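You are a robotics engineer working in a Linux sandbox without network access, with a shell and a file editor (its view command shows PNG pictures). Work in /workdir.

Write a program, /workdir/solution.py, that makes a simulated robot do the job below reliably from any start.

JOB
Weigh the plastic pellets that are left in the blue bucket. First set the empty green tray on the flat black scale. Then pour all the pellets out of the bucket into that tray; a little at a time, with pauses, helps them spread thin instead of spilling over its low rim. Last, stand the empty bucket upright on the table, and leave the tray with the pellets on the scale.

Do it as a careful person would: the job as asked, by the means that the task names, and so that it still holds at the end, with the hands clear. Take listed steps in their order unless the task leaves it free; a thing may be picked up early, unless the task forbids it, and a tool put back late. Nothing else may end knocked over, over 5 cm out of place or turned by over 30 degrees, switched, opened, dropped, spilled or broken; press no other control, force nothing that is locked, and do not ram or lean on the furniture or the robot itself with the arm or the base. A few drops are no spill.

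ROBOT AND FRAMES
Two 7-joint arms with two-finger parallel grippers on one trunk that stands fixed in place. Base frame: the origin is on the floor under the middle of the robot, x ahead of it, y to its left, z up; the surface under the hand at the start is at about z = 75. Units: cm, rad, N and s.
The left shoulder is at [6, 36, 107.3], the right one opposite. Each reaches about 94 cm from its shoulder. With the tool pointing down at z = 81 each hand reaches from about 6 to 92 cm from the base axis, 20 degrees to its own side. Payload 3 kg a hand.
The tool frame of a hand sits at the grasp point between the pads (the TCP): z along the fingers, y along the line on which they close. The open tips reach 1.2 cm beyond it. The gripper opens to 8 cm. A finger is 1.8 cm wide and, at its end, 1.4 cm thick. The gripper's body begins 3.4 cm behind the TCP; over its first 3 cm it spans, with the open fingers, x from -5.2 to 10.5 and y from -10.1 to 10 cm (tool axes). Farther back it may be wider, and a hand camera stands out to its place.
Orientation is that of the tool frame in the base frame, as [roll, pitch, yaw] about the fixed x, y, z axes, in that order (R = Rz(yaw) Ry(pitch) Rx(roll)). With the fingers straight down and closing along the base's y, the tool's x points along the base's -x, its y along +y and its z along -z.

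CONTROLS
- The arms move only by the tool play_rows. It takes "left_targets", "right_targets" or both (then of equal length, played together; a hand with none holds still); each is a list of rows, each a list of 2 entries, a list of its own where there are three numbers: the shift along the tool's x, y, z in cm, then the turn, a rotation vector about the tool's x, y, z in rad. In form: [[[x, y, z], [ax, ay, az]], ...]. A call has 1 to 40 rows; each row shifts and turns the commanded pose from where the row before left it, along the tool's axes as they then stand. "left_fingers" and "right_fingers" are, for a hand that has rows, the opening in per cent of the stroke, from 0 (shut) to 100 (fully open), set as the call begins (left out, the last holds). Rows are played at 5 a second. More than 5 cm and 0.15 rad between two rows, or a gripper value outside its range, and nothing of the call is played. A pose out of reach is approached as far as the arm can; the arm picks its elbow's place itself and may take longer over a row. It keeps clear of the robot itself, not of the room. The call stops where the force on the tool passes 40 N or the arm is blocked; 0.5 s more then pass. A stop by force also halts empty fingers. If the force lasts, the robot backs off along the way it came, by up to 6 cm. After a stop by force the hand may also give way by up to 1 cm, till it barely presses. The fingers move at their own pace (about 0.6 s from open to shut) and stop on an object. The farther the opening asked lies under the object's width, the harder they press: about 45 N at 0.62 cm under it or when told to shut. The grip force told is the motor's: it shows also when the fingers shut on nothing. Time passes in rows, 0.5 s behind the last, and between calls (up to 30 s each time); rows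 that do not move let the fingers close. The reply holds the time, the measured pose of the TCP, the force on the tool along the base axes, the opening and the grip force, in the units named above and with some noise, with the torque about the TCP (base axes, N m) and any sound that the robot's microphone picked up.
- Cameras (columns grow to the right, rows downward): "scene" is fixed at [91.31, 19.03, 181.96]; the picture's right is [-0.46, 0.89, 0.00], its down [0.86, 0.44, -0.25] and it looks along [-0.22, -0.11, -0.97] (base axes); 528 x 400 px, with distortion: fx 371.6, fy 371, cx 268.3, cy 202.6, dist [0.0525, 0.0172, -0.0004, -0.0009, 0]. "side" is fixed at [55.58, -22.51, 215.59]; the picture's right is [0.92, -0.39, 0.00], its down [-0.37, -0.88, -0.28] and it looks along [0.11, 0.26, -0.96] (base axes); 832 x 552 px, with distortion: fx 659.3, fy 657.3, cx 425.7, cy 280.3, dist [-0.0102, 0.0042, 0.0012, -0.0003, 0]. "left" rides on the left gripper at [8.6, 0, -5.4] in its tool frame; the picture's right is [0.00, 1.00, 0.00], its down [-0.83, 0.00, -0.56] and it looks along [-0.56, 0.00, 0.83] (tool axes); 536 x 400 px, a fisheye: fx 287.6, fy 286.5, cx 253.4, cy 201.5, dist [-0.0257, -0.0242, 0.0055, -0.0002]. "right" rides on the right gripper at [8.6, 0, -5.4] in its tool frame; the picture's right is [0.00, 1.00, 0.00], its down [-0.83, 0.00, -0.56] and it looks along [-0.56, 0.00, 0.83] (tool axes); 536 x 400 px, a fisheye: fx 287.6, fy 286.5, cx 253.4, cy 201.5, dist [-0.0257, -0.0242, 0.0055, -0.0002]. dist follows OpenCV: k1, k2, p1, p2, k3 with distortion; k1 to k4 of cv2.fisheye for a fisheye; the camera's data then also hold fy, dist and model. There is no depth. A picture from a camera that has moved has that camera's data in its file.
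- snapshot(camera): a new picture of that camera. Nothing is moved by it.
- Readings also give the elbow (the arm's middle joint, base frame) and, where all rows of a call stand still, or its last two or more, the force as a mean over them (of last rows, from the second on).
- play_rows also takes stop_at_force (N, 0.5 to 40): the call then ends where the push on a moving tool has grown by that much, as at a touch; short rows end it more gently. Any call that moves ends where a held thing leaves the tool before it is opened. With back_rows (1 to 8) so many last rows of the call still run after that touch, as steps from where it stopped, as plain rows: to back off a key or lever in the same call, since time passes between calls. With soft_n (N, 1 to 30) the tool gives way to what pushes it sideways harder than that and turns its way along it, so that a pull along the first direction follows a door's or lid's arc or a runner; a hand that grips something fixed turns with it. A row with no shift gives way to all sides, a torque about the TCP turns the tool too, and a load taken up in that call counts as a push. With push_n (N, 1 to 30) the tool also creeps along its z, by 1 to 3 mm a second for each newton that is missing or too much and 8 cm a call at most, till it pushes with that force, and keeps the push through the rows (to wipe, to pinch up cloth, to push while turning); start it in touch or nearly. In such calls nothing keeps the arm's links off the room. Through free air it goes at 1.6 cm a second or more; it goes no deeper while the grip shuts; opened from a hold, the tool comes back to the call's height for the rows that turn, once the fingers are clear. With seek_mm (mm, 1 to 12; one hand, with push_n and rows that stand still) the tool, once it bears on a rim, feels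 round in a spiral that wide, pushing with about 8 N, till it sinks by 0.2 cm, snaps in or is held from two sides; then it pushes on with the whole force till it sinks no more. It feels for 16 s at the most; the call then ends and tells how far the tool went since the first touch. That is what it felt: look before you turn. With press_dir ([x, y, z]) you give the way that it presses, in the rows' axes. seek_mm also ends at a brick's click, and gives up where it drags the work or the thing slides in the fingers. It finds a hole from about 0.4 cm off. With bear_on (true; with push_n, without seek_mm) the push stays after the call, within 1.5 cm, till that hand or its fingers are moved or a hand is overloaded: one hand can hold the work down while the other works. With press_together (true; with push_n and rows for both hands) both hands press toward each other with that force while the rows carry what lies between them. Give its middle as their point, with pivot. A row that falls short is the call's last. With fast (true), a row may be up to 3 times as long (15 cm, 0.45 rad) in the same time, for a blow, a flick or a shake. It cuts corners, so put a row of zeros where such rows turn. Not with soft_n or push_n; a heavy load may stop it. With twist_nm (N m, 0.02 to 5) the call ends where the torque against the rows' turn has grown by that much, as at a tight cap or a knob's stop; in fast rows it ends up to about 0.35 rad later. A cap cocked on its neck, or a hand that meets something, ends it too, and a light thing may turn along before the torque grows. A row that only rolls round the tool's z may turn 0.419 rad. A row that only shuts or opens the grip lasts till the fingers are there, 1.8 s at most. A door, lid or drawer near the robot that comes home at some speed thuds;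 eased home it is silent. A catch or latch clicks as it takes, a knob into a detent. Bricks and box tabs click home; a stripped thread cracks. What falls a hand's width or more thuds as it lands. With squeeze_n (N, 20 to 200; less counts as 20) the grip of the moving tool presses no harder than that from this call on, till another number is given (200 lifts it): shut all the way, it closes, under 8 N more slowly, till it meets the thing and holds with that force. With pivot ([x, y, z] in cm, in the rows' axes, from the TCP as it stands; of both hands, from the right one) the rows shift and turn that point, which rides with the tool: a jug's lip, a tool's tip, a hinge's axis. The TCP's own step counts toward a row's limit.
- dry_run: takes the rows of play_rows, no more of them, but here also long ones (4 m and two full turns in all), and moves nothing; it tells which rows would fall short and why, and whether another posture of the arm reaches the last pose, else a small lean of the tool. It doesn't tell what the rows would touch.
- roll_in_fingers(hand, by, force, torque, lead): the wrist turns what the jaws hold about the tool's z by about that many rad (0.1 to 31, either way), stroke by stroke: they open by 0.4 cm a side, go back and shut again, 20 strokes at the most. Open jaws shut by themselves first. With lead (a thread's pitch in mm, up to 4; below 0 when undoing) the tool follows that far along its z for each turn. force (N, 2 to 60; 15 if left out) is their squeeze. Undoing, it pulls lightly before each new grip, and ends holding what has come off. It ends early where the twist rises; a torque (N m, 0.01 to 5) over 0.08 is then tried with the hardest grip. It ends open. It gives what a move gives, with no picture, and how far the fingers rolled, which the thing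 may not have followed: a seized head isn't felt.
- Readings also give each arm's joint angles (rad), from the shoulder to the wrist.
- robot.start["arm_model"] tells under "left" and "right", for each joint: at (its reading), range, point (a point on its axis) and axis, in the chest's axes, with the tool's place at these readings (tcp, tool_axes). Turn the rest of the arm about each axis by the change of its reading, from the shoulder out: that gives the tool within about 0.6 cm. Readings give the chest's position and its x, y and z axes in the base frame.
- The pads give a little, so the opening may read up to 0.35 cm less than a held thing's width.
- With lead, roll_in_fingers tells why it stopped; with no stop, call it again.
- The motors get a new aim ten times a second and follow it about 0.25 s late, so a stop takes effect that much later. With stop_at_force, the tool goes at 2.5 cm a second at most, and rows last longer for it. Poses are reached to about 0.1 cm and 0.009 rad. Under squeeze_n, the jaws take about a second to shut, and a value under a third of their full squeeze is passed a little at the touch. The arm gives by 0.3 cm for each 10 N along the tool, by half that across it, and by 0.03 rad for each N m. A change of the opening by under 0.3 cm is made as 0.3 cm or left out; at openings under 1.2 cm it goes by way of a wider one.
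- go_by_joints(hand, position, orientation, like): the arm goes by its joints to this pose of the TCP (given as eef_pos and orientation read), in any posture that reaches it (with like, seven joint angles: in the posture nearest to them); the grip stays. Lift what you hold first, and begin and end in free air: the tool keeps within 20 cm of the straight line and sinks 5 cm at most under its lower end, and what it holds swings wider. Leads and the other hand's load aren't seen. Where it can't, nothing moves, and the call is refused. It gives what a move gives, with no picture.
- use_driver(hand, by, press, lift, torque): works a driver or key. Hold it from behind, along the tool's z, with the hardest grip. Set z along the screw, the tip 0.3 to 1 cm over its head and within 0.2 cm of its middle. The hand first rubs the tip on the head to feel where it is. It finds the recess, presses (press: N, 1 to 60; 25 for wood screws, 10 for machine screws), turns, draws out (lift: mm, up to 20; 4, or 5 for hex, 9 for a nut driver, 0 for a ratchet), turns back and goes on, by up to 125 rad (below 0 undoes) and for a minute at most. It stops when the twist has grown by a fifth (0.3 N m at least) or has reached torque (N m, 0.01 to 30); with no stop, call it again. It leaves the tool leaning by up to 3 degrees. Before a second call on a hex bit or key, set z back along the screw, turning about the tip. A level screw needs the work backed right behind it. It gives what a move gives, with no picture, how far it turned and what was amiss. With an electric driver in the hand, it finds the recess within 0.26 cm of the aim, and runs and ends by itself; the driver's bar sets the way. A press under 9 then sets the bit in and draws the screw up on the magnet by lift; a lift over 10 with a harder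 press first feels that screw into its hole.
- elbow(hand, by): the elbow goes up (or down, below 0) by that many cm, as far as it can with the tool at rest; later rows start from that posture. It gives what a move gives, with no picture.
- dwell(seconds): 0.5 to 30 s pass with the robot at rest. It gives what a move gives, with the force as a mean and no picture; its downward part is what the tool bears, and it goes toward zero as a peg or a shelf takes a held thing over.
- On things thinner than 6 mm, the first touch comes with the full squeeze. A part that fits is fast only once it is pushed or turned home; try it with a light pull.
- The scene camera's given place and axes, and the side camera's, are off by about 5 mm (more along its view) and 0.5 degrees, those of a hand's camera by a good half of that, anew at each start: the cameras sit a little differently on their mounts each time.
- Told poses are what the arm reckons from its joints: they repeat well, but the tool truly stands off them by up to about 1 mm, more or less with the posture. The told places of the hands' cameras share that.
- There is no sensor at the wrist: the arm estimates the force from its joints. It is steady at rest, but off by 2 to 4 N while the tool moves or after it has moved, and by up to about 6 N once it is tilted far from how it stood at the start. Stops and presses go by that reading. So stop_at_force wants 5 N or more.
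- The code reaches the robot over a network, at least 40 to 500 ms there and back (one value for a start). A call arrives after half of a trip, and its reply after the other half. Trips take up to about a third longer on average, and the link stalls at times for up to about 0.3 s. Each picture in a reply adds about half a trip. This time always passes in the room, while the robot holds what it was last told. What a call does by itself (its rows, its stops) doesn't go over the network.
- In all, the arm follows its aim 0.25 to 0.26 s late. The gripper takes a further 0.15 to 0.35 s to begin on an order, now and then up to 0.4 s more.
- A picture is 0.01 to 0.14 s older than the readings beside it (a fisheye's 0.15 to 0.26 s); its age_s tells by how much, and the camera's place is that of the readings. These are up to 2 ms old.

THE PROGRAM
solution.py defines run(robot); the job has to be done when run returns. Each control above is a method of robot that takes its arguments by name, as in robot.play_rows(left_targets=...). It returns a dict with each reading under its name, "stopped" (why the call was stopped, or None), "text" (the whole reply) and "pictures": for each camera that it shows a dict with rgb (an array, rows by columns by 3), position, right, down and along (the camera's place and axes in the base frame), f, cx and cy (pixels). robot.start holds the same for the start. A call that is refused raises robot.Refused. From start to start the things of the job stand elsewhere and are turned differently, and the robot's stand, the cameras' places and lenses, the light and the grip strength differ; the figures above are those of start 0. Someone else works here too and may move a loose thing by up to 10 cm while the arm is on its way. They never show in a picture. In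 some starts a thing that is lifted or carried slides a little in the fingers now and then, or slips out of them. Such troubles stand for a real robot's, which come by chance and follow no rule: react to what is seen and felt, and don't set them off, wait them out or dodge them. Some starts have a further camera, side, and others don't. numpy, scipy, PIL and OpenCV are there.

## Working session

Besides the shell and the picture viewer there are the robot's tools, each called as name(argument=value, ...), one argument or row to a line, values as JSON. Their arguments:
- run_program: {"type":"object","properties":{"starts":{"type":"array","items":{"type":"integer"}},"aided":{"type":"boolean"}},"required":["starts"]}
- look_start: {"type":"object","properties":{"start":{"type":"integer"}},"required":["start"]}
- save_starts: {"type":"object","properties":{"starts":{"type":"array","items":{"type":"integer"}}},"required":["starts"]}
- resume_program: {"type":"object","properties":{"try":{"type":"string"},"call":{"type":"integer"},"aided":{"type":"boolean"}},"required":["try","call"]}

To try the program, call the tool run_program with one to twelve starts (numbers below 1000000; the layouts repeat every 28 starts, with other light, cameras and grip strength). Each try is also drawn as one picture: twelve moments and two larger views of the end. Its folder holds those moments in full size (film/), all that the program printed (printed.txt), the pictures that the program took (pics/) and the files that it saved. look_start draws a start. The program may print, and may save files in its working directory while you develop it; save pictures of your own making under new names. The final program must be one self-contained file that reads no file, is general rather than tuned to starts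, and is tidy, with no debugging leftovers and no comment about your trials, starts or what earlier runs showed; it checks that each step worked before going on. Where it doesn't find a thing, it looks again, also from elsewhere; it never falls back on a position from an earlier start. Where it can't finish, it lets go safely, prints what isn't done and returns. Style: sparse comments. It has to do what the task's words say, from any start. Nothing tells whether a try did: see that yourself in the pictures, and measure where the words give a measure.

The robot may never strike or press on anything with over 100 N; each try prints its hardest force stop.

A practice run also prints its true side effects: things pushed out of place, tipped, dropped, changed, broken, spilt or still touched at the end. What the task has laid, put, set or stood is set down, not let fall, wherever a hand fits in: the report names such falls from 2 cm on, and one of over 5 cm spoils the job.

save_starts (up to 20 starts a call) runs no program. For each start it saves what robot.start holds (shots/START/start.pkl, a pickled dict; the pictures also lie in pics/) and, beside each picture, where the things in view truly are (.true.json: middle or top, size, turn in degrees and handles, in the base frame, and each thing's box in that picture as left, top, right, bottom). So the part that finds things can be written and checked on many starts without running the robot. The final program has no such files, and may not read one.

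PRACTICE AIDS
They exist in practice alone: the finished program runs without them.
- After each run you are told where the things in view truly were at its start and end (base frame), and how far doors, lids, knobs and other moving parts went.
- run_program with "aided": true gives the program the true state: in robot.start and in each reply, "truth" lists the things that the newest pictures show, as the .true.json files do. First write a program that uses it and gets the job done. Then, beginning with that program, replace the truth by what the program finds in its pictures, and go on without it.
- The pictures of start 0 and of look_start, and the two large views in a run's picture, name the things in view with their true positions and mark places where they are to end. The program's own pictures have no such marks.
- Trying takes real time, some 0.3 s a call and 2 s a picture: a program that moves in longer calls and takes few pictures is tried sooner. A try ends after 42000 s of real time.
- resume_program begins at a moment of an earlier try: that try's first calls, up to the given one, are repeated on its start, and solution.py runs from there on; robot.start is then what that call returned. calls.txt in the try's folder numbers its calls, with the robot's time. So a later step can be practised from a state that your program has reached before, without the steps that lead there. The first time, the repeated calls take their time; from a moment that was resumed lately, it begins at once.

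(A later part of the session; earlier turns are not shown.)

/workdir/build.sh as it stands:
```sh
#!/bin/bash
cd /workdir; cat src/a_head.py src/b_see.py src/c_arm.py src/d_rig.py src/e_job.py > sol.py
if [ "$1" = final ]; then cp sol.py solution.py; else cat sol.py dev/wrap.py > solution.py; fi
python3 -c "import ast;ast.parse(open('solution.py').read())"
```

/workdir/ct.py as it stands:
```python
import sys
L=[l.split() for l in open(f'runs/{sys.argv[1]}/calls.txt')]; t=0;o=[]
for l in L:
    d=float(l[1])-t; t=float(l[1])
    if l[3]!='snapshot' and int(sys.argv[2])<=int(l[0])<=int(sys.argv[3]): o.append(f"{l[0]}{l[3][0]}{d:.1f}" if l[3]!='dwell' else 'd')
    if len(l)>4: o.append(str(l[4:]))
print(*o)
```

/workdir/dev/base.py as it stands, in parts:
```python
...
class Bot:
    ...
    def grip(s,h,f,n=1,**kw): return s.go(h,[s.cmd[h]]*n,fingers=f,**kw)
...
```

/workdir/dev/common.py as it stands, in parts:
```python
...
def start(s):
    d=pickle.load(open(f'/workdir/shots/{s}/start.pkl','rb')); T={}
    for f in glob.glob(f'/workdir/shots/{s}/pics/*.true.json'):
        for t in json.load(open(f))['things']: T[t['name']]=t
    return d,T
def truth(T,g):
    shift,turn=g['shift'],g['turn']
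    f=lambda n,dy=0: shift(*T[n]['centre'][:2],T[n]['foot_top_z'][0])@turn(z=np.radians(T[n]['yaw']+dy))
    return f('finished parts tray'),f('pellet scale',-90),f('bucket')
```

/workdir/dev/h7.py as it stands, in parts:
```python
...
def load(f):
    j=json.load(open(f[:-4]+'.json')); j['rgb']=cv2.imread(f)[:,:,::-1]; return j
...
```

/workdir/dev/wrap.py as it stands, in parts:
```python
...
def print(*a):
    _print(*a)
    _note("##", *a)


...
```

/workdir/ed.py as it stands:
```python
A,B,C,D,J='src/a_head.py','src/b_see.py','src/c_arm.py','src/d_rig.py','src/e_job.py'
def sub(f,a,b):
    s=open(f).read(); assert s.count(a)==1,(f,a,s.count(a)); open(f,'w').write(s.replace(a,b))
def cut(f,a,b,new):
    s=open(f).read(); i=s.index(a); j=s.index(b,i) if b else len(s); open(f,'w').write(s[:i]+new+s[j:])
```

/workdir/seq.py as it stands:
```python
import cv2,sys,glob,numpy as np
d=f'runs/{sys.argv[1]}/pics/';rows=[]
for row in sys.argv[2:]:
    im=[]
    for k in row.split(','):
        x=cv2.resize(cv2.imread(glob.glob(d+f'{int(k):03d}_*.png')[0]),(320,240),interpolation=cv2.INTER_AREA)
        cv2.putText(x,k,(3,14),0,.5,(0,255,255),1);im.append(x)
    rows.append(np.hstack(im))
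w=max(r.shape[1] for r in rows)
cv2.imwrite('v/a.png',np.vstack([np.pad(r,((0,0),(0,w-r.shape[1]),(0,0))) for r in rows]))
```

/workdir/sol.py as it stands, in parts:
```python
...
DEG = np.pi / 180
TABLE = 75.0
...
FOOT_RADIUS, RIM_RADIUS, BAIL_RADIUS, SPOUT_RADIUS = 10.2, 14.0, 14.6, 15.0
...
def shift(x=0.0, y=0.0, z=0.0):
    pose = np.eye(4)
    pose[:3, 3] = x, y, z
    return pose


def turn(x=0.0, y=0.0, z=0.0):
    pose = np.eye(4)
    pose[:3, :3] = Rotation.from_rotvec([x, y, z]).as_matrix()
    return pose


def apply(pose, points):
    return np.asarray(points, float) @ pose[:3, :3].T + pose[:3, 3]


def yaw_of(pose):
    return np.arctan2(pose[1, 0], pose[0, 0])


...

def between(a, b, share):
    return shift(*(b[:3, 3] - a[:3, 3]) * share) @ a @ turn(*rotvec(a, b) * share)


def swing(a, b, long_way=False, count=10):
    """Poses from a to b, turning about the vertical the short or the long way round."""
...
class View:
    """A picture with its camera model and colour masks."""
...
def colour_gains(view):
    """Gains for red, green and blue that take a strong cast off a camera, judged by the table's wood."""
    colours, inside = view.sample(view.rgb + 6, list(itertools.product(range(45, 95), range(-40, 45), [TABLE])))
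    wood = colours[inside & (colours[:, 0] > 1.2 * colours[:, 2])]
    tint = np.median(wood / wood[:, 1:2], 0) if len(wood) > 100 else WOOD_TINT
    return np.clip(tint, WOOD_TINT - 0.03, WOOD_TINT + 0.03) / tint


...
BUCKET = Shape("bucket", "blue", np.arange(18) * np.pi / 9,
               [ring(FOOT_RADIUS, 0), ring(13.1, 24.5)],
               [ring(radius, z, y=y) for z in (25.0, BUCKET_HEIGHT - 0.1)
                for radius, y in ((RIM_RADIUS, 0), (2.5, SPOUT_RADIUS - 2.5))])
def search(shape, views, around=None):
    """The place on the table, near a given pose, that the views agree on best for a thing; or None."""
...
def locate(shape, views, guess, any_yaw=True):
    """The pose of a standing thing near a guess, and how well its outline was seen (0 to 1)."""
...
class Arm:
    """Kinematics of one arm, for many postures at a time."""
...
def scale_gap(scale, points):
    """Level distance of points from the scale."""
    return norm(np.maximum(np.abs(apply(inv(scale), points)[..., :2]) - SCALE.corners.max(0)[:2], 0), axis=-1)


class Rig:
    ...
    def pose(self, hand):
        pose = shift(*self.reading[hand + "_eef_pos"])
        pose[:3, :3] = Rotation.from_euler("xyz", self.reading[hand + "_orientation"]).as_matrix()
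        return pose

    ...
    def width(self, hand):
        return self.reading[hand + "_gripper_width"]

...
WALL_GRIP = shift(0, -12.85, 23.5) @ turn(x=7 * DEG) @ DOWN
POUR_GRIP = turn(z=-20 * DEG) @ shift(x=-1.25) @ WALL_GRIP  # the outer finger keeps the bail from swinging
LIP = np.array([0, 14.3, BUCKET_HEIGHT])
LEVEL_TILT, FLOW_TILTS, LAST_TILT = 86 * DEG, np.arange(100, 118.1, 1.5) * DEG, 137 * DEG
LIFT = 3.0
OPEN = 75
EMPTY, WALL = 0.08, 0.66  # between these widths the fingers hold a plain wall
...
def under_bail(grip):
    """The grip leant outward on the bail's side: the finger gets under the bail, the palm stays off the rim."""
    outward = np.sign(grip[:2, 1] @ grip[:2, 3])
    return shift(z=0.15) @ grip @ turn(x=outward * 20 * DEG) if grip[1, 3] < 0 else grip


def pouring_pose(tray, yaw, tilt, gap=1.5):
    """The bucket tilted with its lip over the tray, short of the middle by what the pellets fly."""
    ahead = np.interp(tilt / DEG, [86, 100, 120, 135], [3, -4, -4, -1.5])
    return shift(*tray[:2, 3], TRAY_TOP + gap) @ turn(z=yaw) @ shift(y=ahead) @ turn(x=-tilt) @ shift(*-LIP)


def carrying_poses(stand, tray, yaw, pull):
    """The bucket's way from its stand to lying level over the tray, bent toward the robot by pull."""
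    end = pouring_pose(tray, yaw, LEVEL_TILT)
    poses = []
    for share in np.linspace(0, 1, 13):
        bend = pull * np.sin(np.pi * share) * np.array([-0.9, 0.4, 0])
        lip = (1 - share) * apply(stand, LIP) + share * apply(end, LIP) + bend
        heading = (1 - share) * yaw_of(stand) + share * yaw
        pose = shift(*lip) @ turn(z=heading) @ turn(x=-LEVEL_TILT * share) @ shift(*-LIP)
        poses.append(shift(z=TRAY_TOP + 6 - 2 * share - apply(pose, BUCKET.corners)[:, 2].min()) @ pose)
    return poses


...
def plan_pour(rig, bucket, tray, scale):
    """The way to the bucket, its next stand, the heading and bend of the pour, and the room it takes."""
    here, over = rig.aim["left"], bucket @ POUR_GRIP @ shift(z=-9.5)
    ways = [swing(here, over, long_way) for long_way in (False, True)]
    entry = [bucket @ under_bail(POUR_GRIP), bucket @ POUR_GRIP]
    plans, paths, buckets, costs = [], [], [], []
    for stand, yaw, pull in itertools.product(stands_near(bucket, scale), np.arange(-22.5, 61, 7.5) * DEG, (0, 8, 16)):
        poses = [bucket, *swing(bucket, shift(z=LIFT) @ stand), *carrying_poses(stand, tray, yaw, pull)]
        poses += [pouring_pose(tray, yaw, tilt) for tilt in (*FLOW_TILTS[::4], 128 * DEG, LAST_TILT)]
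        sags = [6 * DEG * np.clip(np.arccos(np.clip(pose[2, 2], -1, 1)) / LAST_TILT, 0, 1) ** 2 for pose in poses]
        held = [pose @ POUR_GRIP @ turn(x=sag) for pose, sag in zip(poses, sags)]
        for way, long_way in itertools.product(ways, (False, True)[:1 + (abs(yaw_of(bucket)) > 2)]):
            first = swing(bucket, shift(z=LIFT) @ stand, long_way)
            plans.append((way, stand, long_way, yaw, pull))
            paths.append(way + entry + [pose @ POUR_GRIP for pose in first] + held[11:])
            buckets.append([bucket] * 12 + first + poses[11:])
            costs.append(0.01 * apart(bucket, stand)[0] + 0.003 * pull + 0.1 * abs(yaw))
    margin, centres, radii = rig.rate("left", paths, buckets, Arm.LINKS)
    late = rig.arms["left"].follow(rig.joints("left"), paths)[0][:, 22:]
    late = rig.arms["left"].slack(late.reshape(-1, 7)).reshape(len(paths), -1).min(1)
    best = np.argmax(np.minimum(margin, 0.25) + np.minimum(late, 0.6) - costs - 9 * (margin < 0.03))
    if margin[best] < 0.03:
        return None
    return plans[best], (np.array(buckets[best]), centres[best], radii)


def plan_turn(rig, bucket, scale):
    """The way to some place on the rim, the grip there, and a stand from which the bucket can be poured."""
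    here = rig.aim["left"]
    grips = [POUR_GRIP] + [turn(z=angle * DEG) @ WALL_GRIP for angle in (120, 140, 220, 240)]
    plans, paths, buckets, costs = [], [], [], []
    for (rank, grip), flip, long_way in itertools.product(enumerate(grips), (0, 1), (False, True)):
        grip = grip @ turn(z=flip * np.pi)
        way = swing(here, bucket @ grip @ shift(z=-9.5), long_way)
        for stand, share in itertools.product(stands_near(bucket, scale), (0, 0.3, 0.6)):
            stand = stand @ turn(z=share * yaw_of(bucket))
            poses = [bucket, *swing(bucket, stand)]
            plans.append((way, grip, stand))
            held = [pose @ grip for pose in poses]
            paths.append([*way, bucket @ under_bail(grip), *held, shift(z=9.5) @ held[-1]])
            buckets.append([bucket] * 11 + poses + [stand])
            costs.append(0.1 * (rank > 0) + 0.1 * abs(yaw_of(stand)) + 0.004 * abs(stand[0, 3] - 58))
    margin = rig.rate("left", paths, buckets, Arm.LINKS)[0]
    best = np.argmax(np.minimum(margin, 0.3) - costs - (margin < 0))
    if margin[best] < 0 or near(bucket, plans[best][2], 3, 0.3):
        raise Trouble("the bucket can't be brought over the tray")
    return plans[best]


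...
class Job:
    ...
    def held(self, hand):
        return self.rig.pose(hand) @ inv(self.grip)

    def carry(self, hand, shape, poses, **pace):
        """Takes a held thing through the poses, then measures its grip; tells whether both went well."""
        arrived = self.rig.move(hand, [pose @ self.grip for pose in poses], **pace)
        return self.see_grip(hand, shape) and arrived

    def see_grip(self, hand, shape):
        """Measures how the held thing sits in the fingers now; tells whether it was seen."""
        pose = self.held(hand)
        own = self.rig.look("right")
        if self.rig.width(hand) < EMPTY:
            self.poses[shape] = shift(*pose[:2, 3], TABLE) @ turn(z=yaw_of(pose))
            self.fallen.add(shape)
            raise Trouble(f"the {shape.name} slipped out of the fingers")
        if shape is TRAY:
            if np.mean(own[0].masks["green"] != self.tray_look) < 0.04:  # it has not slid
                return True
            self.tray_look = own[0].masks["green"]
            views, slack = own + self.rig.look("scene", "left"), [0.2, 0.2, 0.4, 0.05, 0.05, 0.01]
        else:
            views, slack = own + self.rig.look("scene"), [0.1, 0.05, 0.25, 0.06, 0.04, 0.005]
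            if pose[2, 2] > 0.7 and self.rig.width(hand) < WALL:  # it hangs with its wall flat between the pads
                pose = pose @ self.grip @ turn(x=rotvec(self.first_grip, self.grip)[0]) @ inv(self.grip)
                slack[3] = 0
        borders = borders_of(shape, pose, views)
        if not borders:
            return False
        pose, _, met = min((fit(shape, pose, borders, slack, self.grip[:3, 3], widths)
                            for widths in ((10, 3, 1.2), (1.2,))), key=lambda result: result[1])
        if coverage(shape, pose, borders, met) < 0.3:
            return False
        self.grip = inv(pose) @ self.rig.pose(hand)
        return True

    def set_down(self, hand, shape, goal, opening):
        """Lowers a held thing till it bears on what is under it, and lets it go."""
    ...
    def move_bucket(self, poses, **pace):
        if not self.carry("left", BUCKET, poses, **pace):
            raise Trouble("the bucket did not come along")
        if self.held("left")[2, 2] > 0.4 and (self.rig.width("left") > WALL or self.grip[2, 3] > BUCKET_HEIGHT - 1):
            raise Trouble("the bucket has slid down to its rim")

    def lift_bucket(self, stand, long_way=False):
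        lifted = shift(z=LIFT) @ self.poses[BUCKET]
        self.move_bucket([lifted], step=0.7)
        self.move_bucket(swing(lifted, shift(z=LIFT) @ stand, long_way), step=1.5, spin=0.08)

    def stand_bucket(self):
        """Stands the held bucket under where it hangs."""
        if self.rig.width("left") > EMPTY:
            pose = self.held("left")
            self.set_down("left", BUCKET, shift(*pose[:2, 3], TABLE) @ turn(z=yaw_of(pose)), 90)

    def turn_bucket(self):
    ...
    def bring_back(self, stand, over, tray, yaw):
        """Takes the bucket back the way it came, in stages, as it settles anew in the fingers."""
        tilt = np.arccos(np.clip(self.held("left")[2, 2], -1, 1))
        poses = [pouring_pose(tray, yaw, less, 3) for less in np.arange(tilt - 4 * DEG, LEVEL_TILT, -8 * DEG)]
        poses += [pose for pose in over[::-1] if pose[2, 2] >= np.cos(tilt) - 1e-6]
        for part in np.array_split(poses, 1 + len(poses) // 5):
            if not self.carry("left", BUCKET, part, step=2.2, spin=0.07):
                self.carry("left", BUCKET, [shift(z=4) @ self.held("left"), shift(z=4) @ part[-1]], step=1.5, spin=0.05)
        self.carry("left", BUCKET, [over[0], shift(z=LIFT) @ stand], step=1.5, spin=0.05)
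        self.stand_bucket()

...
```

```bash
cd /workdir && cat src/c_arm.py; cat pl.sh; ls -t dev/p*.py | head -1 | xargs cat
```

```text
# ---------------------------------------------------------------- arm model

class Arm:
    """Kinematics of one arm, for many postures at a time."""

    LINKS = 8  # the balls that cover the arm itself; the others cover the gripper

    def __init__(self, start, hand):
        model = start["arm_model"][hand]
        axes, origin = np.array(start["chest axes"]).T, np.array(start["chest position"])
        self.rest = np.array(model["at"])
        self.low, self.high = np.array(model["range"]).T
        self.points = np.array(model["point"] + [model["tcp"]]) @ axes.T + origin
        self.axes = np.array(model["axis"]) @ axes.T
        self.tool = axes @ np.array(model["tool_axes"]).T
        self.inward = -1 if hand == "left" else 1

    def forward(self, joints):
        turned = np.tile(np.eye(3), (len(joints), 1, 1))
        points, axes = [np.tile(self.points[0], (len(joints), 1))], []
        for i, axis in enumerate(self.axes):
            axes.append(turned @ axis)
            turned = turned @ Rotation.from_rotvec(np.outer(joints[:, i] - self.rest[i], axis)).as_matrix()
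            points.append(points[-1] + turned @ (self.points[i + 1] - self.points[i]))
        return turned @ self.tool, np.stack(points, 1), np.stack(axes, 1)

    def solve(self, joints, goals, rounds=5):
        """Joints near the given ones that reach the goals, and by how far they miss."""
        lever = 30.0
        for _ in range(rounds):
            tool, points, axes = self.forward(joints)
            twist = Rotation.from_matrix(goals[:, :3, :3] @ tool.transpose(0, 2, 1)).as_rotvec()
            error = np.hstack([goals[:, :3, 3] - points[:, 7], lever * twist])
            moves = np.concatenate([np.cross(axes, points[:, 7:] - points[:, :7]), lever * axes], 2)
            for _ in range(2):
                gram = moves.transpose(0, 2, 1) @ moves + np.eye(6)
                step = (moves @ np.linalg.solve(gram, error[..., None]))[..., 0]
                moves[(joints <= self.low) & (step < 0) | (joints >= self.high) & (step > 0)] = 0
            step /= np.maximum(1, np.abs(step).max(1, keepdims=True) / 0.3)
            joints = np.clip(joints + step, self.low, self.high)
        return joints, norm(error, axis=1)

    def slack(self, joints):
        """How far the joints are from their stops and the elbow from being stretched."""
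        stops = np.minimum(joints - self.low, self.high - joints).min(1)
        return np.minimum(stops, joints[:, 3] - 0.55)

    def balls(self, joints):
        """Centres and radii of balls that cover the arm from the elbow to the gripper's body."""
        tool, points, axes = self.forward(joints)
        elbow, wrist, tcp = points[:, 3], points[:, 4], points[:, 7]
        fore = axes[:, 4] * np.sign(np.sum(axes[:, 4] * (elbow - wrist), 1, keepdims=True))
        balls = [(elbow, 8), (wrist + 30 * fore, 6.5), (wrist + 22 * fore, 6), (wrist, 5.5),
                 (wrist + 7 * self.inward * axes[:, 5], 6), (wrist + 7 * self.inward * axes[:, 5] + 12 * fore, 5)]
        for place, radius in [((0, 0, -24.2), 5.2), ((0, 0, -15), 5), ((0, 7.5, -7), 3), ((0, -7.5, -7), 3),
                              ((8.6, 0, -6), 2.5)]:
            balls.append((tcp + tool @ place, radius))
        return np.stack([centre for centre, _ in balls], 1), np.array([radius for _, radius in balls])

    def follow(self, joints, paths):
        """Joints along each path of tool poses, and its least slack (below 0: out of reach)."""
        paths = np.asarray(paths)
        joints = np.broadcast_to(joints, (len(paths), 7))
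        trace, slack = [], np.full(len(paths), np.inf)
        for goals in paths.transpose(1, 0, 2, 3):
            joints, miss = self.solve(joints, goals)
            slack = np.minimum(slack, np.where(miss > 0.3, -0.1 * miss, self.slack(joints)))
            trace.append(joints)
        return np.stack(trace, 1), slack

(python3 dev/p1.py 0 > /tmp/o1 & python3 dev/p1.py 1 > /tmp/o2; wait; sort -n /tmp/o1 /tmp/o2 | sed -E 's/^([0-9]+) [^|]*\|[^]]*\] -?[0-9]+ -?[0-9]+/\1:/; s/ watch ([0-9]+) [^F]*/ w\1 /' | tr -s ' ' | tr '\n' ';')
import sys,time; sys.path.insert(0,'dev'); sys.path.insert(0,'.')
from common import *
from sol import *
np.set_printoptions(precision=1,suppress=True,linewidth=200)
class Fake:
    class Refused(Exception): pass
    def __init__(s,d):
        s.start=d; s.r=dict(d); s.arms={h:Arm(d,h) for h in('left','right')}
    def play_rows(s,**k):
        h='left' if 'left_targets' in k else 'right'; q=np.array([s.r[h+'_joint angles']])
        T=shift(*s.r[h+'_eef_pos']); T[:3,:3]=Rotation.from_euler('xyz',s.r[h+'_orientation']).as_matrix()
        assert len(k[h+'_targets'])<=40
        for d,w in k[h+'_targets']:
            assert norm(d)<5 and norm(w)<0.15,(d,w)
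            T=T@shift(*d)@turn(*w); q,_=s.arms[h].solve(q,T[None])
        R,p,_=s.arms[h].forward(q); s.r=dict(s.r); s.r[h+'_joint angles']=q[0]; s.r[h+'_eef_pos']=p[0,7]; s.r[h+'_orientation']=Rotation.from_matrix(R[0]).as_euler('xyz'); return s.r
    def go_by_joints(s,**k): raise Trouble('joints')
def test(s,jit=None):
    d,T=start(s); tray,scale,B=truth(T,globals()); t0=time.time()
    if jit: tray,scale,B=jit(tray,scale,B)
    j=Job(Fake(d)); rig=j.rig; rig.look=lambda *a:None; j.poses={TRAY:tray,SCALE:scale,BUCKET:B}; o=[s,scale[:2,3],B[:2,3],round(yaw_of(B)/DEG)]
    try:
        j.make_room(); j.view_from_above(SCALE); j.view_from_above(TRAY)
        way,grip,goal=plan_tray(rig,tray,scale,B); o+=['|',grip[:3,3],round(np.arccos(-grip[2,2])/DEG),round(yaw_of(goal)/DEG)]
        assert rig.move('right',way+[tray@grip]+[p@grip for p in swing(tray,goal)]+[shift(z=9.5)@goal@grip]),'tray'
        j.poses[TRAY]=goal; j.view_from_above(TRAY); j.view_from_above(BUCKET)
        for _ in range(3):
            plan=plan_pour(rig,B,goal,scale)
            if plan: break
            rig.travel('right',[shift(45,-25,108)@turn(z=a)@DOWN for a in(1.2,.6,0)],B)
            way,g,st=plan_turn(rig,B,scale); o+=['TURN',g[:3,3],st[:2,3],round(yaw_of(st)/DEG)]
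            assert rig.move('left',way+[p@g for p in [B]+swing(B,st)]+[shift(z=9.5)@st@g]),'turn'; B=j.poses[BUCKET]=st; j.view_from_above(BUCKET)
        (way,stand,lw,yaw,pull),room=plan; o+=['|',stand[:2,3]-B[:2,3],round(yaw/DEG),pull]
        W=watching_poses(goal,yaw,room); rig.travel('right',W,B); o+=['watch',len(W),rig.aim['right'][:3,3],rig.aim['right'][:3,2],rig.joints('right')]
        rig.move('left',way+[shift(z=10.5)@B@under_bail(POUR_GRIP)]); j.make_room(); j.view_from_above(TRAY); j.view_from_above(BUCKET); rig.travel('right',W,B); j.view_from_above(TRAY)
    except (Trouble,AssertionError,TypeError) as e: o+=['FAIL',repr(e)]
    print(*o,round(time.time()-t0),flush=True)
if __name__=='__main__':
    for s in range(int(sys.argv[1]),28,2): test(s)
```

```bash
cd /workdir && cat dev/common.py; cat > dev/w2.py <<'EOF'
import sys; sys.path.insert(0,'dev'); sys.path.insert(0,'.')
from common import *
from sol import *
for s in range(28):
    d,T=start(s); tray,scale,B=truth(T,globals())
    print(s,np.round(B[:2,3]),round(yaw_of(B)/DEG),'gap',round(scale_gap(scale,B[:3,3])-FOOT_RADIUS),end='; ')
EOF
python3 dev/w2.py; echo; time bash pl.sh
```

```text
import json,pickle,glob,numpy as np
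def start(s):
    d=pickle.load(open(f'/workdir/shots/{s}/start.pkl','rb')); T={}
    for f in glob.glob(f'/workdir/shots/{s}/pics/*.true.json'):
        for t in json.load(open(f))['things']: T[t['name']]=t
    return d,T
def truth(T,g):
    shift,turn=g['shift'],g['turn']
    f=lambda n,dy=0: shift(*T[n]['centre'][:2],T[n]['foot_top_z'][0])@turn(z=np.radians(T[n]['yaw']+dy))
    return f('finished parts tray'),f('pellet scale',-90),f('bucket')
0 [75. 35.] 0 gap 7; 1 [63. 30.] 85 gap 13; 2 [75. 30.] 0 gap 10; 3 [59. 20.] -85 gap 8; 4 [75. 30.] 0 gap 8; 5 [65. 30.] 0 gap 8; 6 [70. 30.] 0 gap 10; 7 [54. 44.] 160 gap 16; 8 [70. 35.] 0 gap 8; 9 [59. 28.] 4 gap 9; 10 [70. 35.] 0 gap 12; 11 [62. 46.] -6 gap 18; 12 [65. 30.] 0 gap 8; 13 [58. 25.] 174 gap 9; 14 [70. 35.] 0 gap 8; 15 [70. 30.] 0 gap 13; 16 [70. 25.] 0 gap 7; 17 [57. 37.] -170 gap 8; 18 [65. 30.] 0 gap 10; 19 [65. 35.] 0 gap 7; 20 [75. 35.] 0 gap 5; 21 [57. 30.] -172 gap 11; 22 [39. 25.] -84 gap 13; 23 [50. 28.] 7 gap 12; 24 [70. 30.] 0 gap 10; 25 [53. 37.] -9 gap 26; 26 [60. 32.] 92 gap 10; 27 [65. 30.] 0 gap 9; 
0: | [0. 0.] 0 0 w64 ;1: TURN [11.1 6.4 23.5] [63.3 29.9] 0 | [0. 0.] 0 0 w65 ;2: | [0. 0.] 0 0 w57 ;3: | [0. 0.] 0 0 w58 ;4: | [0. 0.] 0 0 w54 ;5: | [0. 0.] 15 0 w69 ;6: | [0. 0.] -7 0 w24 ;7: TURN [ -5.6 -11.6 23.5] [57.9 44.4] 0 | [0. 0.] 0 0 w56 ;8: | [0. 0.] 0 0 w51 ;9: | [0. 0.] 0 0 w52 ;10: | [0. 0.] -7 0 w24 ;11: | [0. 0.] 0 0 w52 ;12: | [0. 0.] 7 0 w63 ;13: TURN [ -5.6 -11.6 23.5] [57.6 25.4] 0 | [0. 0.] 0 0 w53 ;14: | [0. 0.] 7 0 w59 ;15: | [0. 0.] -15 0 w8 ;16: | [0. 0.] 0 0 w58 ;17: TURN [ 8.3 9.8 23.5] [56.6 37.1] 0 | [0. 0.] 7 0 w60 ;18: | [0. 0.] -7 0 w21 ;19: | [0. 0.] 0 0 w55 ;20: | [0. 0.] 7 0 w63 ;21: TURN [ 8.3 9.8 23.5] [57.3 30.2] 0 | [4. 0.] 0 0 w27 ;22: TURN [11.1 6.4 23.5] [48.1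 29.6] 0 | [0. 0.] 0 0 w37 ;23: | [0. 0.] -15 0 w4 ;24: | [0. 0.] 15 16 w67 ;25: | [0. 0.] 0 0 w66 ;26: | [0. 0.] 0 0 w65 ;27: | [0. 0.] 0 0 w38 ;
real	0m41.798s
user	1m11.070s
sys	0m0.439s
```

View /workdir/runs/055_start4040/film.png

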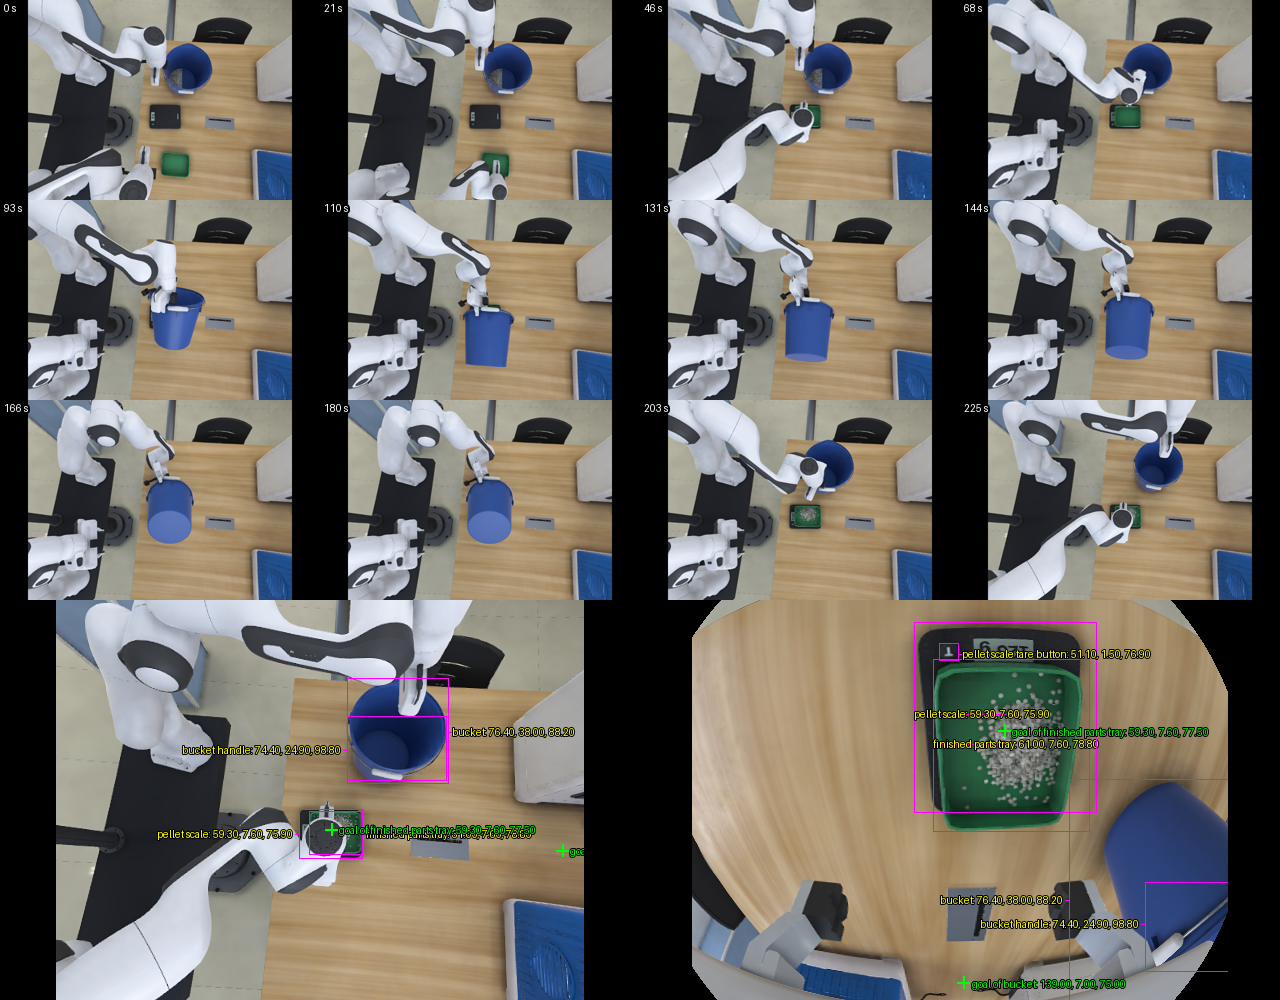

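```bash
cd /workdir && cat runs/055_start4040/printed.txt; python3 ct.py 055_start4040 180 210; ls runs/055_start4040/pics/*.png | tail -26 | xargs -n1 basename | tr '\n' ' '
```

```text
Done.
181p3.4 d 185p2.7 d 189p2.6 d 193p4.1 194p1.4 d 196p1.8 197p2.1 d 200p1.8 d 203p1.7 d 206p3.0 d
162_right.png 163_scene.png 166_right.png 167_scene.png 170_right.png 171_scene.png 174_right.png 175_scene.png 178_right.png 179_scene.png 182_right.png 183_scene.png 186_right.png 187_scene.png 190_right.png 191_scene.png 194_right.png 195_scene.png 198_right.png 199_scene.png 202_right.png 203_scene.png 211_left.png 214_left.png 217_left.png 220_right.png 
```

```bash
cd /workdir && python3 seq.py 055_start4040 202,203,211 214,217,220; python3 - <<'EOF'
import json,cv2,numpy as np,sys
sys.path.insert(0,'.')
from sol import *
for k in (211,214,217):
    f=f'runs/055_start4040/pics/{k}_left'
    p=json.load(open(f+'.json')); p['rgb']=cv2.imread(f+'.png')[...,::-1].copy()
    try:
        v=View(p); v=View(p,colour_gains(v)); g=search(BUCKET,[v],None); pose,seen=locate(BUCKET,[v],g); print(k,np.round(p['position'],1),np.round(pose[:2,3],1),round(yaw_of(pose)/DEG),seen)
    except Exception as e: print(k,repr(e),list(p))
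EOF
```

```text
211 [ 57.7  34.8 127.5] [76.1 37.8] -6 0.9583333333333334
214 [ 61.   40.  127.6] [76.  37.9] -8 0.9583333333333334
217 [ 64.   37.9 127.4] [76.  37.8] -8 1.0
```

View /workdir/v/a.png

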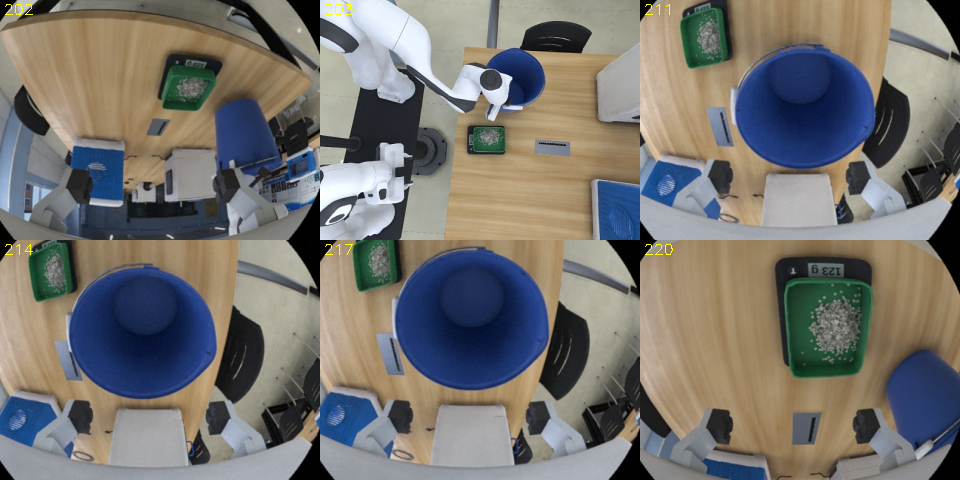

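resume_program(
  try="055_start4040",
  call=195,
  aided=true,
)

```text
start 4040: the program ran to its end; ended at 211 s after 4 calls; force stops 0; side effects: none; picture: runs/061_start4040/film.png
truly, at the start (base frame, cm): finished parts tray middle [68.0, -23.0, 77.0], turned 0.0 degrees; pellet scale middle [59.3, 7.6, 75.9], turned -86.0 degrees; bucket middle [70.0, 35.0, 88.2], turned 0.0 degrees; aisle row first table top top [139.0, 7.0, 75.0], turned 0.0 degrees; bucket handle middle [70.0, 21.7, 98.8], turned to 93.0 degrees (shut 93.0, open -93.0); pellet scale tare button middle [51.1, 1.5, 76.9], slid to -0.0 (shut 0.0, open 0.2)
truly, at the end (base frame, cm): finished parts tray middle [61.0, 7.6, 78.8], turned 4.0 degrees; pellet scale middle [59.3, 7.6, 75.9], turned -86.0 degrees; bucket middle [69.9, 35.0, 88.2], turned 0.0 degrees; aisle row first table top top [139.0, 7.0, 75.0], turned 0.0 degrees; bucket handle middle [70.0, 21.7, 98.8], turned to 93.0 degrees (shut 93.0, open -93.0); pellet scale tare button middle [51.1, 1.5, 76.9], slid to -0.0 (shut 0.0, open 0.2)
truly, parts that move: bucket handle turns from 93 (shut) to -93 (open) degrees: 93 at the start, 85.4 to 93 on the way, 93 at the end; pellet scale tare button slides from 0 (shut) to 2 (open) mm: -0 at the start, -0 to -0 on the way, -0 at the end
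{'eef_pos': [64.22, 23.36, 98.55], 'orientation': [3.018, 0.164, 2.779], 'wrist_force': [-1.5, -1.0, 2.0], 'mean force': [-1.53, -0.95, 2.0], 'torque': [-0.06, -0.04, 0.19], 'gripper_width': 7.25, 'grip_force': 0.1}
[69.9, 35.0, 88.2] 0.0 0 in tool [ 0.52 11.51 11.91] nominal [-1.25 11.5  11.77] bail [-5.96  0.39  0.79]
```

resume_program(
  try="055_start4040",
  call=196,
  aided=true,
)

```text
start 4040: the program ran to its end; ended at 213 s after 4 calls; force stops 0; side effects: none; picture: runs/062_start4040/film.png
truly, at the start (base frame, cm): finished parts tray middle [68.0, -23.0, 77.0], turned 0.0 degrees; pellet scale middle [59.3, 7.6, 75.9], turned -86.0 degrees; bucket middle [70.0, 35.0, 88.2], turned 0.0 degrees; aisle row first table top top [139.0, 7.0, 75.0], turned 0.0 degrees; bucket handle middle [70.0, 21.7, 98.8], turned to 93.0 degrees (shut 93.0, open -93.0); pellet scale tare button middle [51.1, 1.5, 76.9], slid to -0.0 (shut 0.0, open 0.2)
truly, at the end (base frame, cm): finished parts tray middle [61.0, 7.6, 78.8], turned 4.0 degrees; pellet scale middle [59.3, 7.6, 75.9], turned -86.0 degrees; bucket middle [76.3, 38.0, 88.2], turned -9.0 degrees; aisle row first table top top [139.0, 7.0, 75.0], turned 0.0 degrees; bucket handle middle [74.2, 24.9, 98.8], turned to 93.0 degrees (shut 93.0, open -93.0); pellet scale tare button middle [51.1, 1.5, 76.9], slid to -0.0 (shut 0.0, open 0.2)
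truly, parts that move: bucket handle turns from 93 (shut) to -93 (open) degrees: 93 at the start, 93 to 93 on the way, 93 at the end; pellet scale tare button slides from 0 (shut) to 2 (open) mm: -0 at the start, -0 to -0 on the way, -0 at the end
{'eef_pos': [64.22, 23.32, 108.04], 'orientation': [3.018, 0.164, 2.779], 'wrist_force': [0.2, -0.6, 0.9], 'mean force': [0.19, -0.68, 0.93], 'torque': [-0.19, 0.0, 0.01], 'gripper_width': 7.25, 'grip_force': 0.1}
[76.3, 38.0, 88.2] -9.0 0 in tool [-2.77 15.34 22.66] nominal [-1.25 11.5  11.77] bail [-7.15  3.68 11.12]
```

```bash
cd /workdir && cp -r src src_v4 && python3 - <<'EOF'
from ed import *
sub(J,'''LIFT = 3.0
''','''LIFT, LEAN = 3.0, 25 * DEG
''')
sub(J,'''def pouring_pose(''','''def leaning(grip, share=1.0):
    """The bucket lifted off its stand and leant away from the grip, so that it does not pry the fingers open."""
    edge = turn(z=np.arctan2(grip[0, 3], -grip[1, 3])) @ shift(y=FOOT_RADIUS)
    return shift(z=LIFT * share) @ edge @ turn(x=-LEAN * share) @ inv(edge)


def lifting_poses(bucket, stand, grip, long_way=False):
    """The bucket's way up from where it stands, and from there to hanging over its next stand."""
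    return ([bucket @ leaning(grip, share) for share in (0, 0.25, 0.5, 0.75, 1)],
            [pose @ leaning(grip) for pose in swing(bucket, stand, long_way)])


def pouring_pose(''')
sub(J,'''        lip = (1 - share) * apply(stand, LIP) + share * apply(end, LIP) + bend
        heading = (1 - share) * yaw_of(stand) + share * yaw
        pose = shift(*lip) @ turn(z=heading) @ turn(x=-LEVEL_TILT * share) @ shift(*-LIP)
''','''        lip = (1 - share) * apply(begin, LIP) + share * apply(end, LIP) + bend
        heading = (1 - share) * yaw_of(stand) + share * yaw
        tilt = (1 - share) * LEAN + share * LEVEL_TILT
        pose = shift(*lip) @ turn(z=heading) @ turn(x=-tilt) @ shift(*-LIP)
''')
sub(J,'''    end = pouring_pose(tray, yaw, LEVEL_TILT)
''','''    begin, end = stand @ leaning(WALL_GRIP), pouring_pose(tray, yaw, LEVEL_TILT)
''')
sub(J,'''    entry = [bucket @ under_bail(POUR_GRIP), bucket @ POUR_GRIP]
''','')
sub(J,'''        poses = [bucket, *swing(bucket, shift(z=LIFT) @ stand), *carrying_poses(stand, tray, yaw, pull)]
''','''        poses = [stand, *carrying_poses(stand, tray, yaw, pull)]
''')
sub(J,'''            first = swing(bucket, shift(z=LIFT) @ stand, long_way)
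            plans.append((way, stand, long_way, yaw, pull))
            paths.append(way + entry + [pose @ POUR_GRIP for pose in first] + held[11:])
            buckets.append([bucket] * 12 + first + poses[11:])
''','''            first = sum(lifting_poses(bucket, stand, POUR_GRIP, long_way), [])
            plans.append((way, stand, long_way, yaw, pull))
            paths.append([*way, bucket @ under_bail(POUR_GRIP), *(first @ POUR_GRIP), *held])
            buckets.append([bucket] * (len(way) + 1) + first + poses)
''')
sub(J,'''paths)[0][:, 22:]''','''paths)[0][:, -len(held):]''')
sub(J,'''            poses = [bucket, *swing(bucket, stand)]
''','''            poses = sum(lifting_poses(bucket, stand, grip), []) + [stand]
''')
sub(J,'''[bucket] * 11 + poses''','''[bucket] * (len(way) + 1) + poses''')
sub(J,'''        lifted = shift(z=LIFT) @ self.poses[BUCKET]
        self.move_bucket([lifted], step=0.7)
        self.move_bucket(swing(lifted, shift(z=LIFT) @ stand, long_way), step=1.5, spin=0.08)

    def stand_bucket(self):
        """Stands the held bucket under where it hangs."""
        if self.rig.width("left") > EMPTY:
            pose = self.held("left")
            self.set_down("left", BUCKET, shift(*pose[:2, 3], TABLE) @ turn(z=yaw_of(pose)), 90)
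''','''        up, across = lifting_poses(self.poses[BUCKET], stand, self.grip, long_way)
        self.move_bucket(up, step=1, spin=0.04)
        self.move_bucket(across, step=1.5, spin=0.08)

    def stand_bucket(self):
        """Rights the held bucket and stands it under where it hangs."""
        if self.rig.width("left") > EMPTY:
            pose = self.held("left")
            stand = shift(*pose[:2, 3], TABLE) @ turn(z=yaw_of(pose))
            self.carry("left", BUCKET, [stand @ leaning(self.first_grip, 0.5) @ shift(z=LIFT / 2), shift(z=LIFT) @ stand],
                       step=1.2, spin=0.05)
            self.set_down("left", BUCKET, stand, 90)
''')
sub(J,'''[over[0], shift(z=LIFT) @ stand], step=1.5''','''[over[0], stand @ leaning(POUR_GRIP)], step=1.5''')
EOF
./build.sh; grep -n "turn_bucket\|plan_turn" dev/p1.py | head -3; time bash pl.sh
```

```text
31:            way,g,st=plan_turn(rig,B,scale); o+=['TURN',g[:3,3],st[:2,3],round(yaw_of(st)/DEG)]
0: | [0. 0.] 0 0 w64 ;1: TURN [11.1 6.4 23.5] [63.3 29.9] 0 | [0. 0.] 0 0 w66 ;2: | [0. 0.] 0 0 w57 ;3: | [0. 0.] 0 0 w60 ;4: | [0. 0.] 0 0 w54 ;5: | [0. 0.] 7 0 w62 ;6: | [0. 0.] -7 0 w24 ;7: TURN [ -5.6 -11.6 23.5] [57.9 44.4] 48 | [4. 0.] 0 0 w62 ;8: | [0. 0.] 0 0 w51 ;9: | [0. 0.] 0 0 w53 ;10: | [0. 0.] -7 0 w24 ;11: | [0. 0.] 0 0 w52 ;12: | [0. 0.] 0 0 w57 ;13: TURN [ -5.6 -11.6 23.5] [57.6 25.4] 52 | [0. 0.] 0 0 w58 ;14: | [0. 0.] 7 0 w59 ;15: | [0. 0.] -15 0 w8 ;16: | [0. 0.] 0 0 w58 ;17: TURN [-8.3 9.8 23.5] [56.6 37.1] 0 | [0. 0.] 0 0 w52 ;18: | [0. 0.] -7 0 w21 ;19: | [0. 0.] 0 0 w55 ;20: | [0. 0.] 7 0 w63 ;21: TURN [-8.3 9.8 23.5] [57.3 30.2] 0 | [0. 0.] -7 0 w18 ;22: TURN [-8.3 9.8 23.5] [48.1 29.6] -25 | [9. 5.] 0 0 w50 ;23: | [4. 0.] -22 0 w2 ;24: | [0. 0.] 22 8 w73 ;25: | [4. 0.] 0 0 w66 ;26: | [0.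 0.] 0 0 w65 ;27: | [0. 0.] 0 0 w38 ;
real	0m42.060s
user	1m11.302s
sys	0m0.418s
```

```bash
cd /workdir && python3 - <<'EOF'
from ed import *
sub(J,'''            pose = self.held("left")
            stand = shift(*pose[:2, 3], TABLE) @ turn(z=yaw_of(pose))
            self.carry("left", BUCKET, [stand @ leaning(self.first_grip, 0.5) @ shift(z=LIFT / 2), shift(z=LIFT) @ stand],
                       step=1.2, spin=0.05)
''','''            stand = on_table(self.held("left") @ inv(leaning(self.first_grip)))
            way = [shift(z=LIFT * (1 - share)) @ stand @ leaning(self.first_grip, share) for share in (0.5, 0)]
            self.carry("left", BUCKET, way, step=1.2, spin=0.05)
''')
sub(J,'''self.poses[shape] = shift(*pose[:2, 3], TABLE) @ turn(z=yaw_of(pose))''','''self.poses[shape] = on_table(pose)''')
sub(A,'''def between(''','''def on_table(pose):
    return shift(*pose[:2, 3], TABLE) @ turn(z=yaw_of(pose))


def between(''')
sub(J,'''for pose in over[::-1] if pose[2, 2] >= np.cos(tilt) - 1e-6]''','''for pose in over[:0:-1] if pose[2, 2] >= np.cos(tilt)] + [over[0]]''')
sub(C,'LINKS = 8','LINKS = 9')
sub(C,'''        elbow, wrist, tcp = points[:, 3], points[:, 4], points[:, 7]''','''        shoulder, elbow, wrist, tcp = points[:, 1], points[:, 3], points[:, 4], points[:, 7]''')
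sub(C,'''balls = [(elbow, 8),''','''balls = [(shoulder, 12), (elbow, 8),''')
EOF
./build.sh; python3 -c "
import sys; sys.path.insert(0,'dev')
from common import *
from sol import *
d,T=start(0); print(Arm(d,'left').points.round(1))"; bash pl.sh; python3 -c "print([(n,n%28) for n in (4037,526,2023,66,545,1020,1025,535,1030,2033,2038,2021)])"
```

```text
[[  6.   36.  107.3]
 [  6.   36.  107.3]
 [  6.7  35.9 138.9]
 [ 14.6  33.8 138.7]
 [ 52.   23.8 131.6]
 [ 52.   23.8 131.6]
 [ 60.4  21.5 120.8]
 [ 60.4  21.5 110.8]]
0: | [0. 0.] 0 0 w64 ;1: TURN [11.1 6.4 23.5] [63.3 29.9] 0 | [0. 0.] 0 0 w66 ;2: | [0. 0.] 0 0 w57 ;3: | [0. 0.] 0 0 w60 ;4: | [0. 0.] 0 0 w54 ;5: | [0. 0.] 7 0 w62 ;6: | [0. 0.] -7 0 w24 ;7: TURN [ -5.6 -11.6 23.5] [57.9 44.4] 48 | [4. 0.] 0 0 w62 ;8: | [0. 0.] 0 0 w51 ;9: | [0. 0.] 0 0 w53 ;10: | [0. 0.] -7 0 w24 ;11: | [0. 0.] 0 0 w52 ;12: | [0. 0.] 0 0 w57 ;13: TURN [ -5.6 -11.6 23.5] [57.6 25.4] 52 | [0. 0.] 0 0 w58 ;14: | [0. 0.] 7 0 w59 ;15: | [0. 0.] -15 0 w8 ;16: | [0. 0.] 0 0 w58 ;17: TURN [-8.3 9.8 23.5] [56.6 37.1] 0 | [0. 0.] 0 0 w52 ;18: | [0. 0.] -7 0 w21 ;19: | [0. 0.] 0 0 w55 ;20: | [0. 0.] 7 0 w63 ;21: TURN [-8.3 9.8 23.5] [57.3 30.2] 0 | [0. 0.] -7 0 w18 ;22: TURN [-8.3 9.8 23.5] [48.1 29.6] -25 | [9. 5.] 0 0 w50 ;23: | [4. 0.] -22 0 w2 ;24: | [0. 0.] 22 8 w73 ;25: | [4. 0.] 0 0 w66 ;26: | [0. 0.] 0 0 w65 ;27: | [0. 0.] 0 0 w38 ;[(4037, 5), (526, 22), (2023, 7), (66, 10), (545, 13), (1020, 12), (1025, 17), (535, 3), (1030, 22), (2033, 17), (2038, 22), (2021, 5)]
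```

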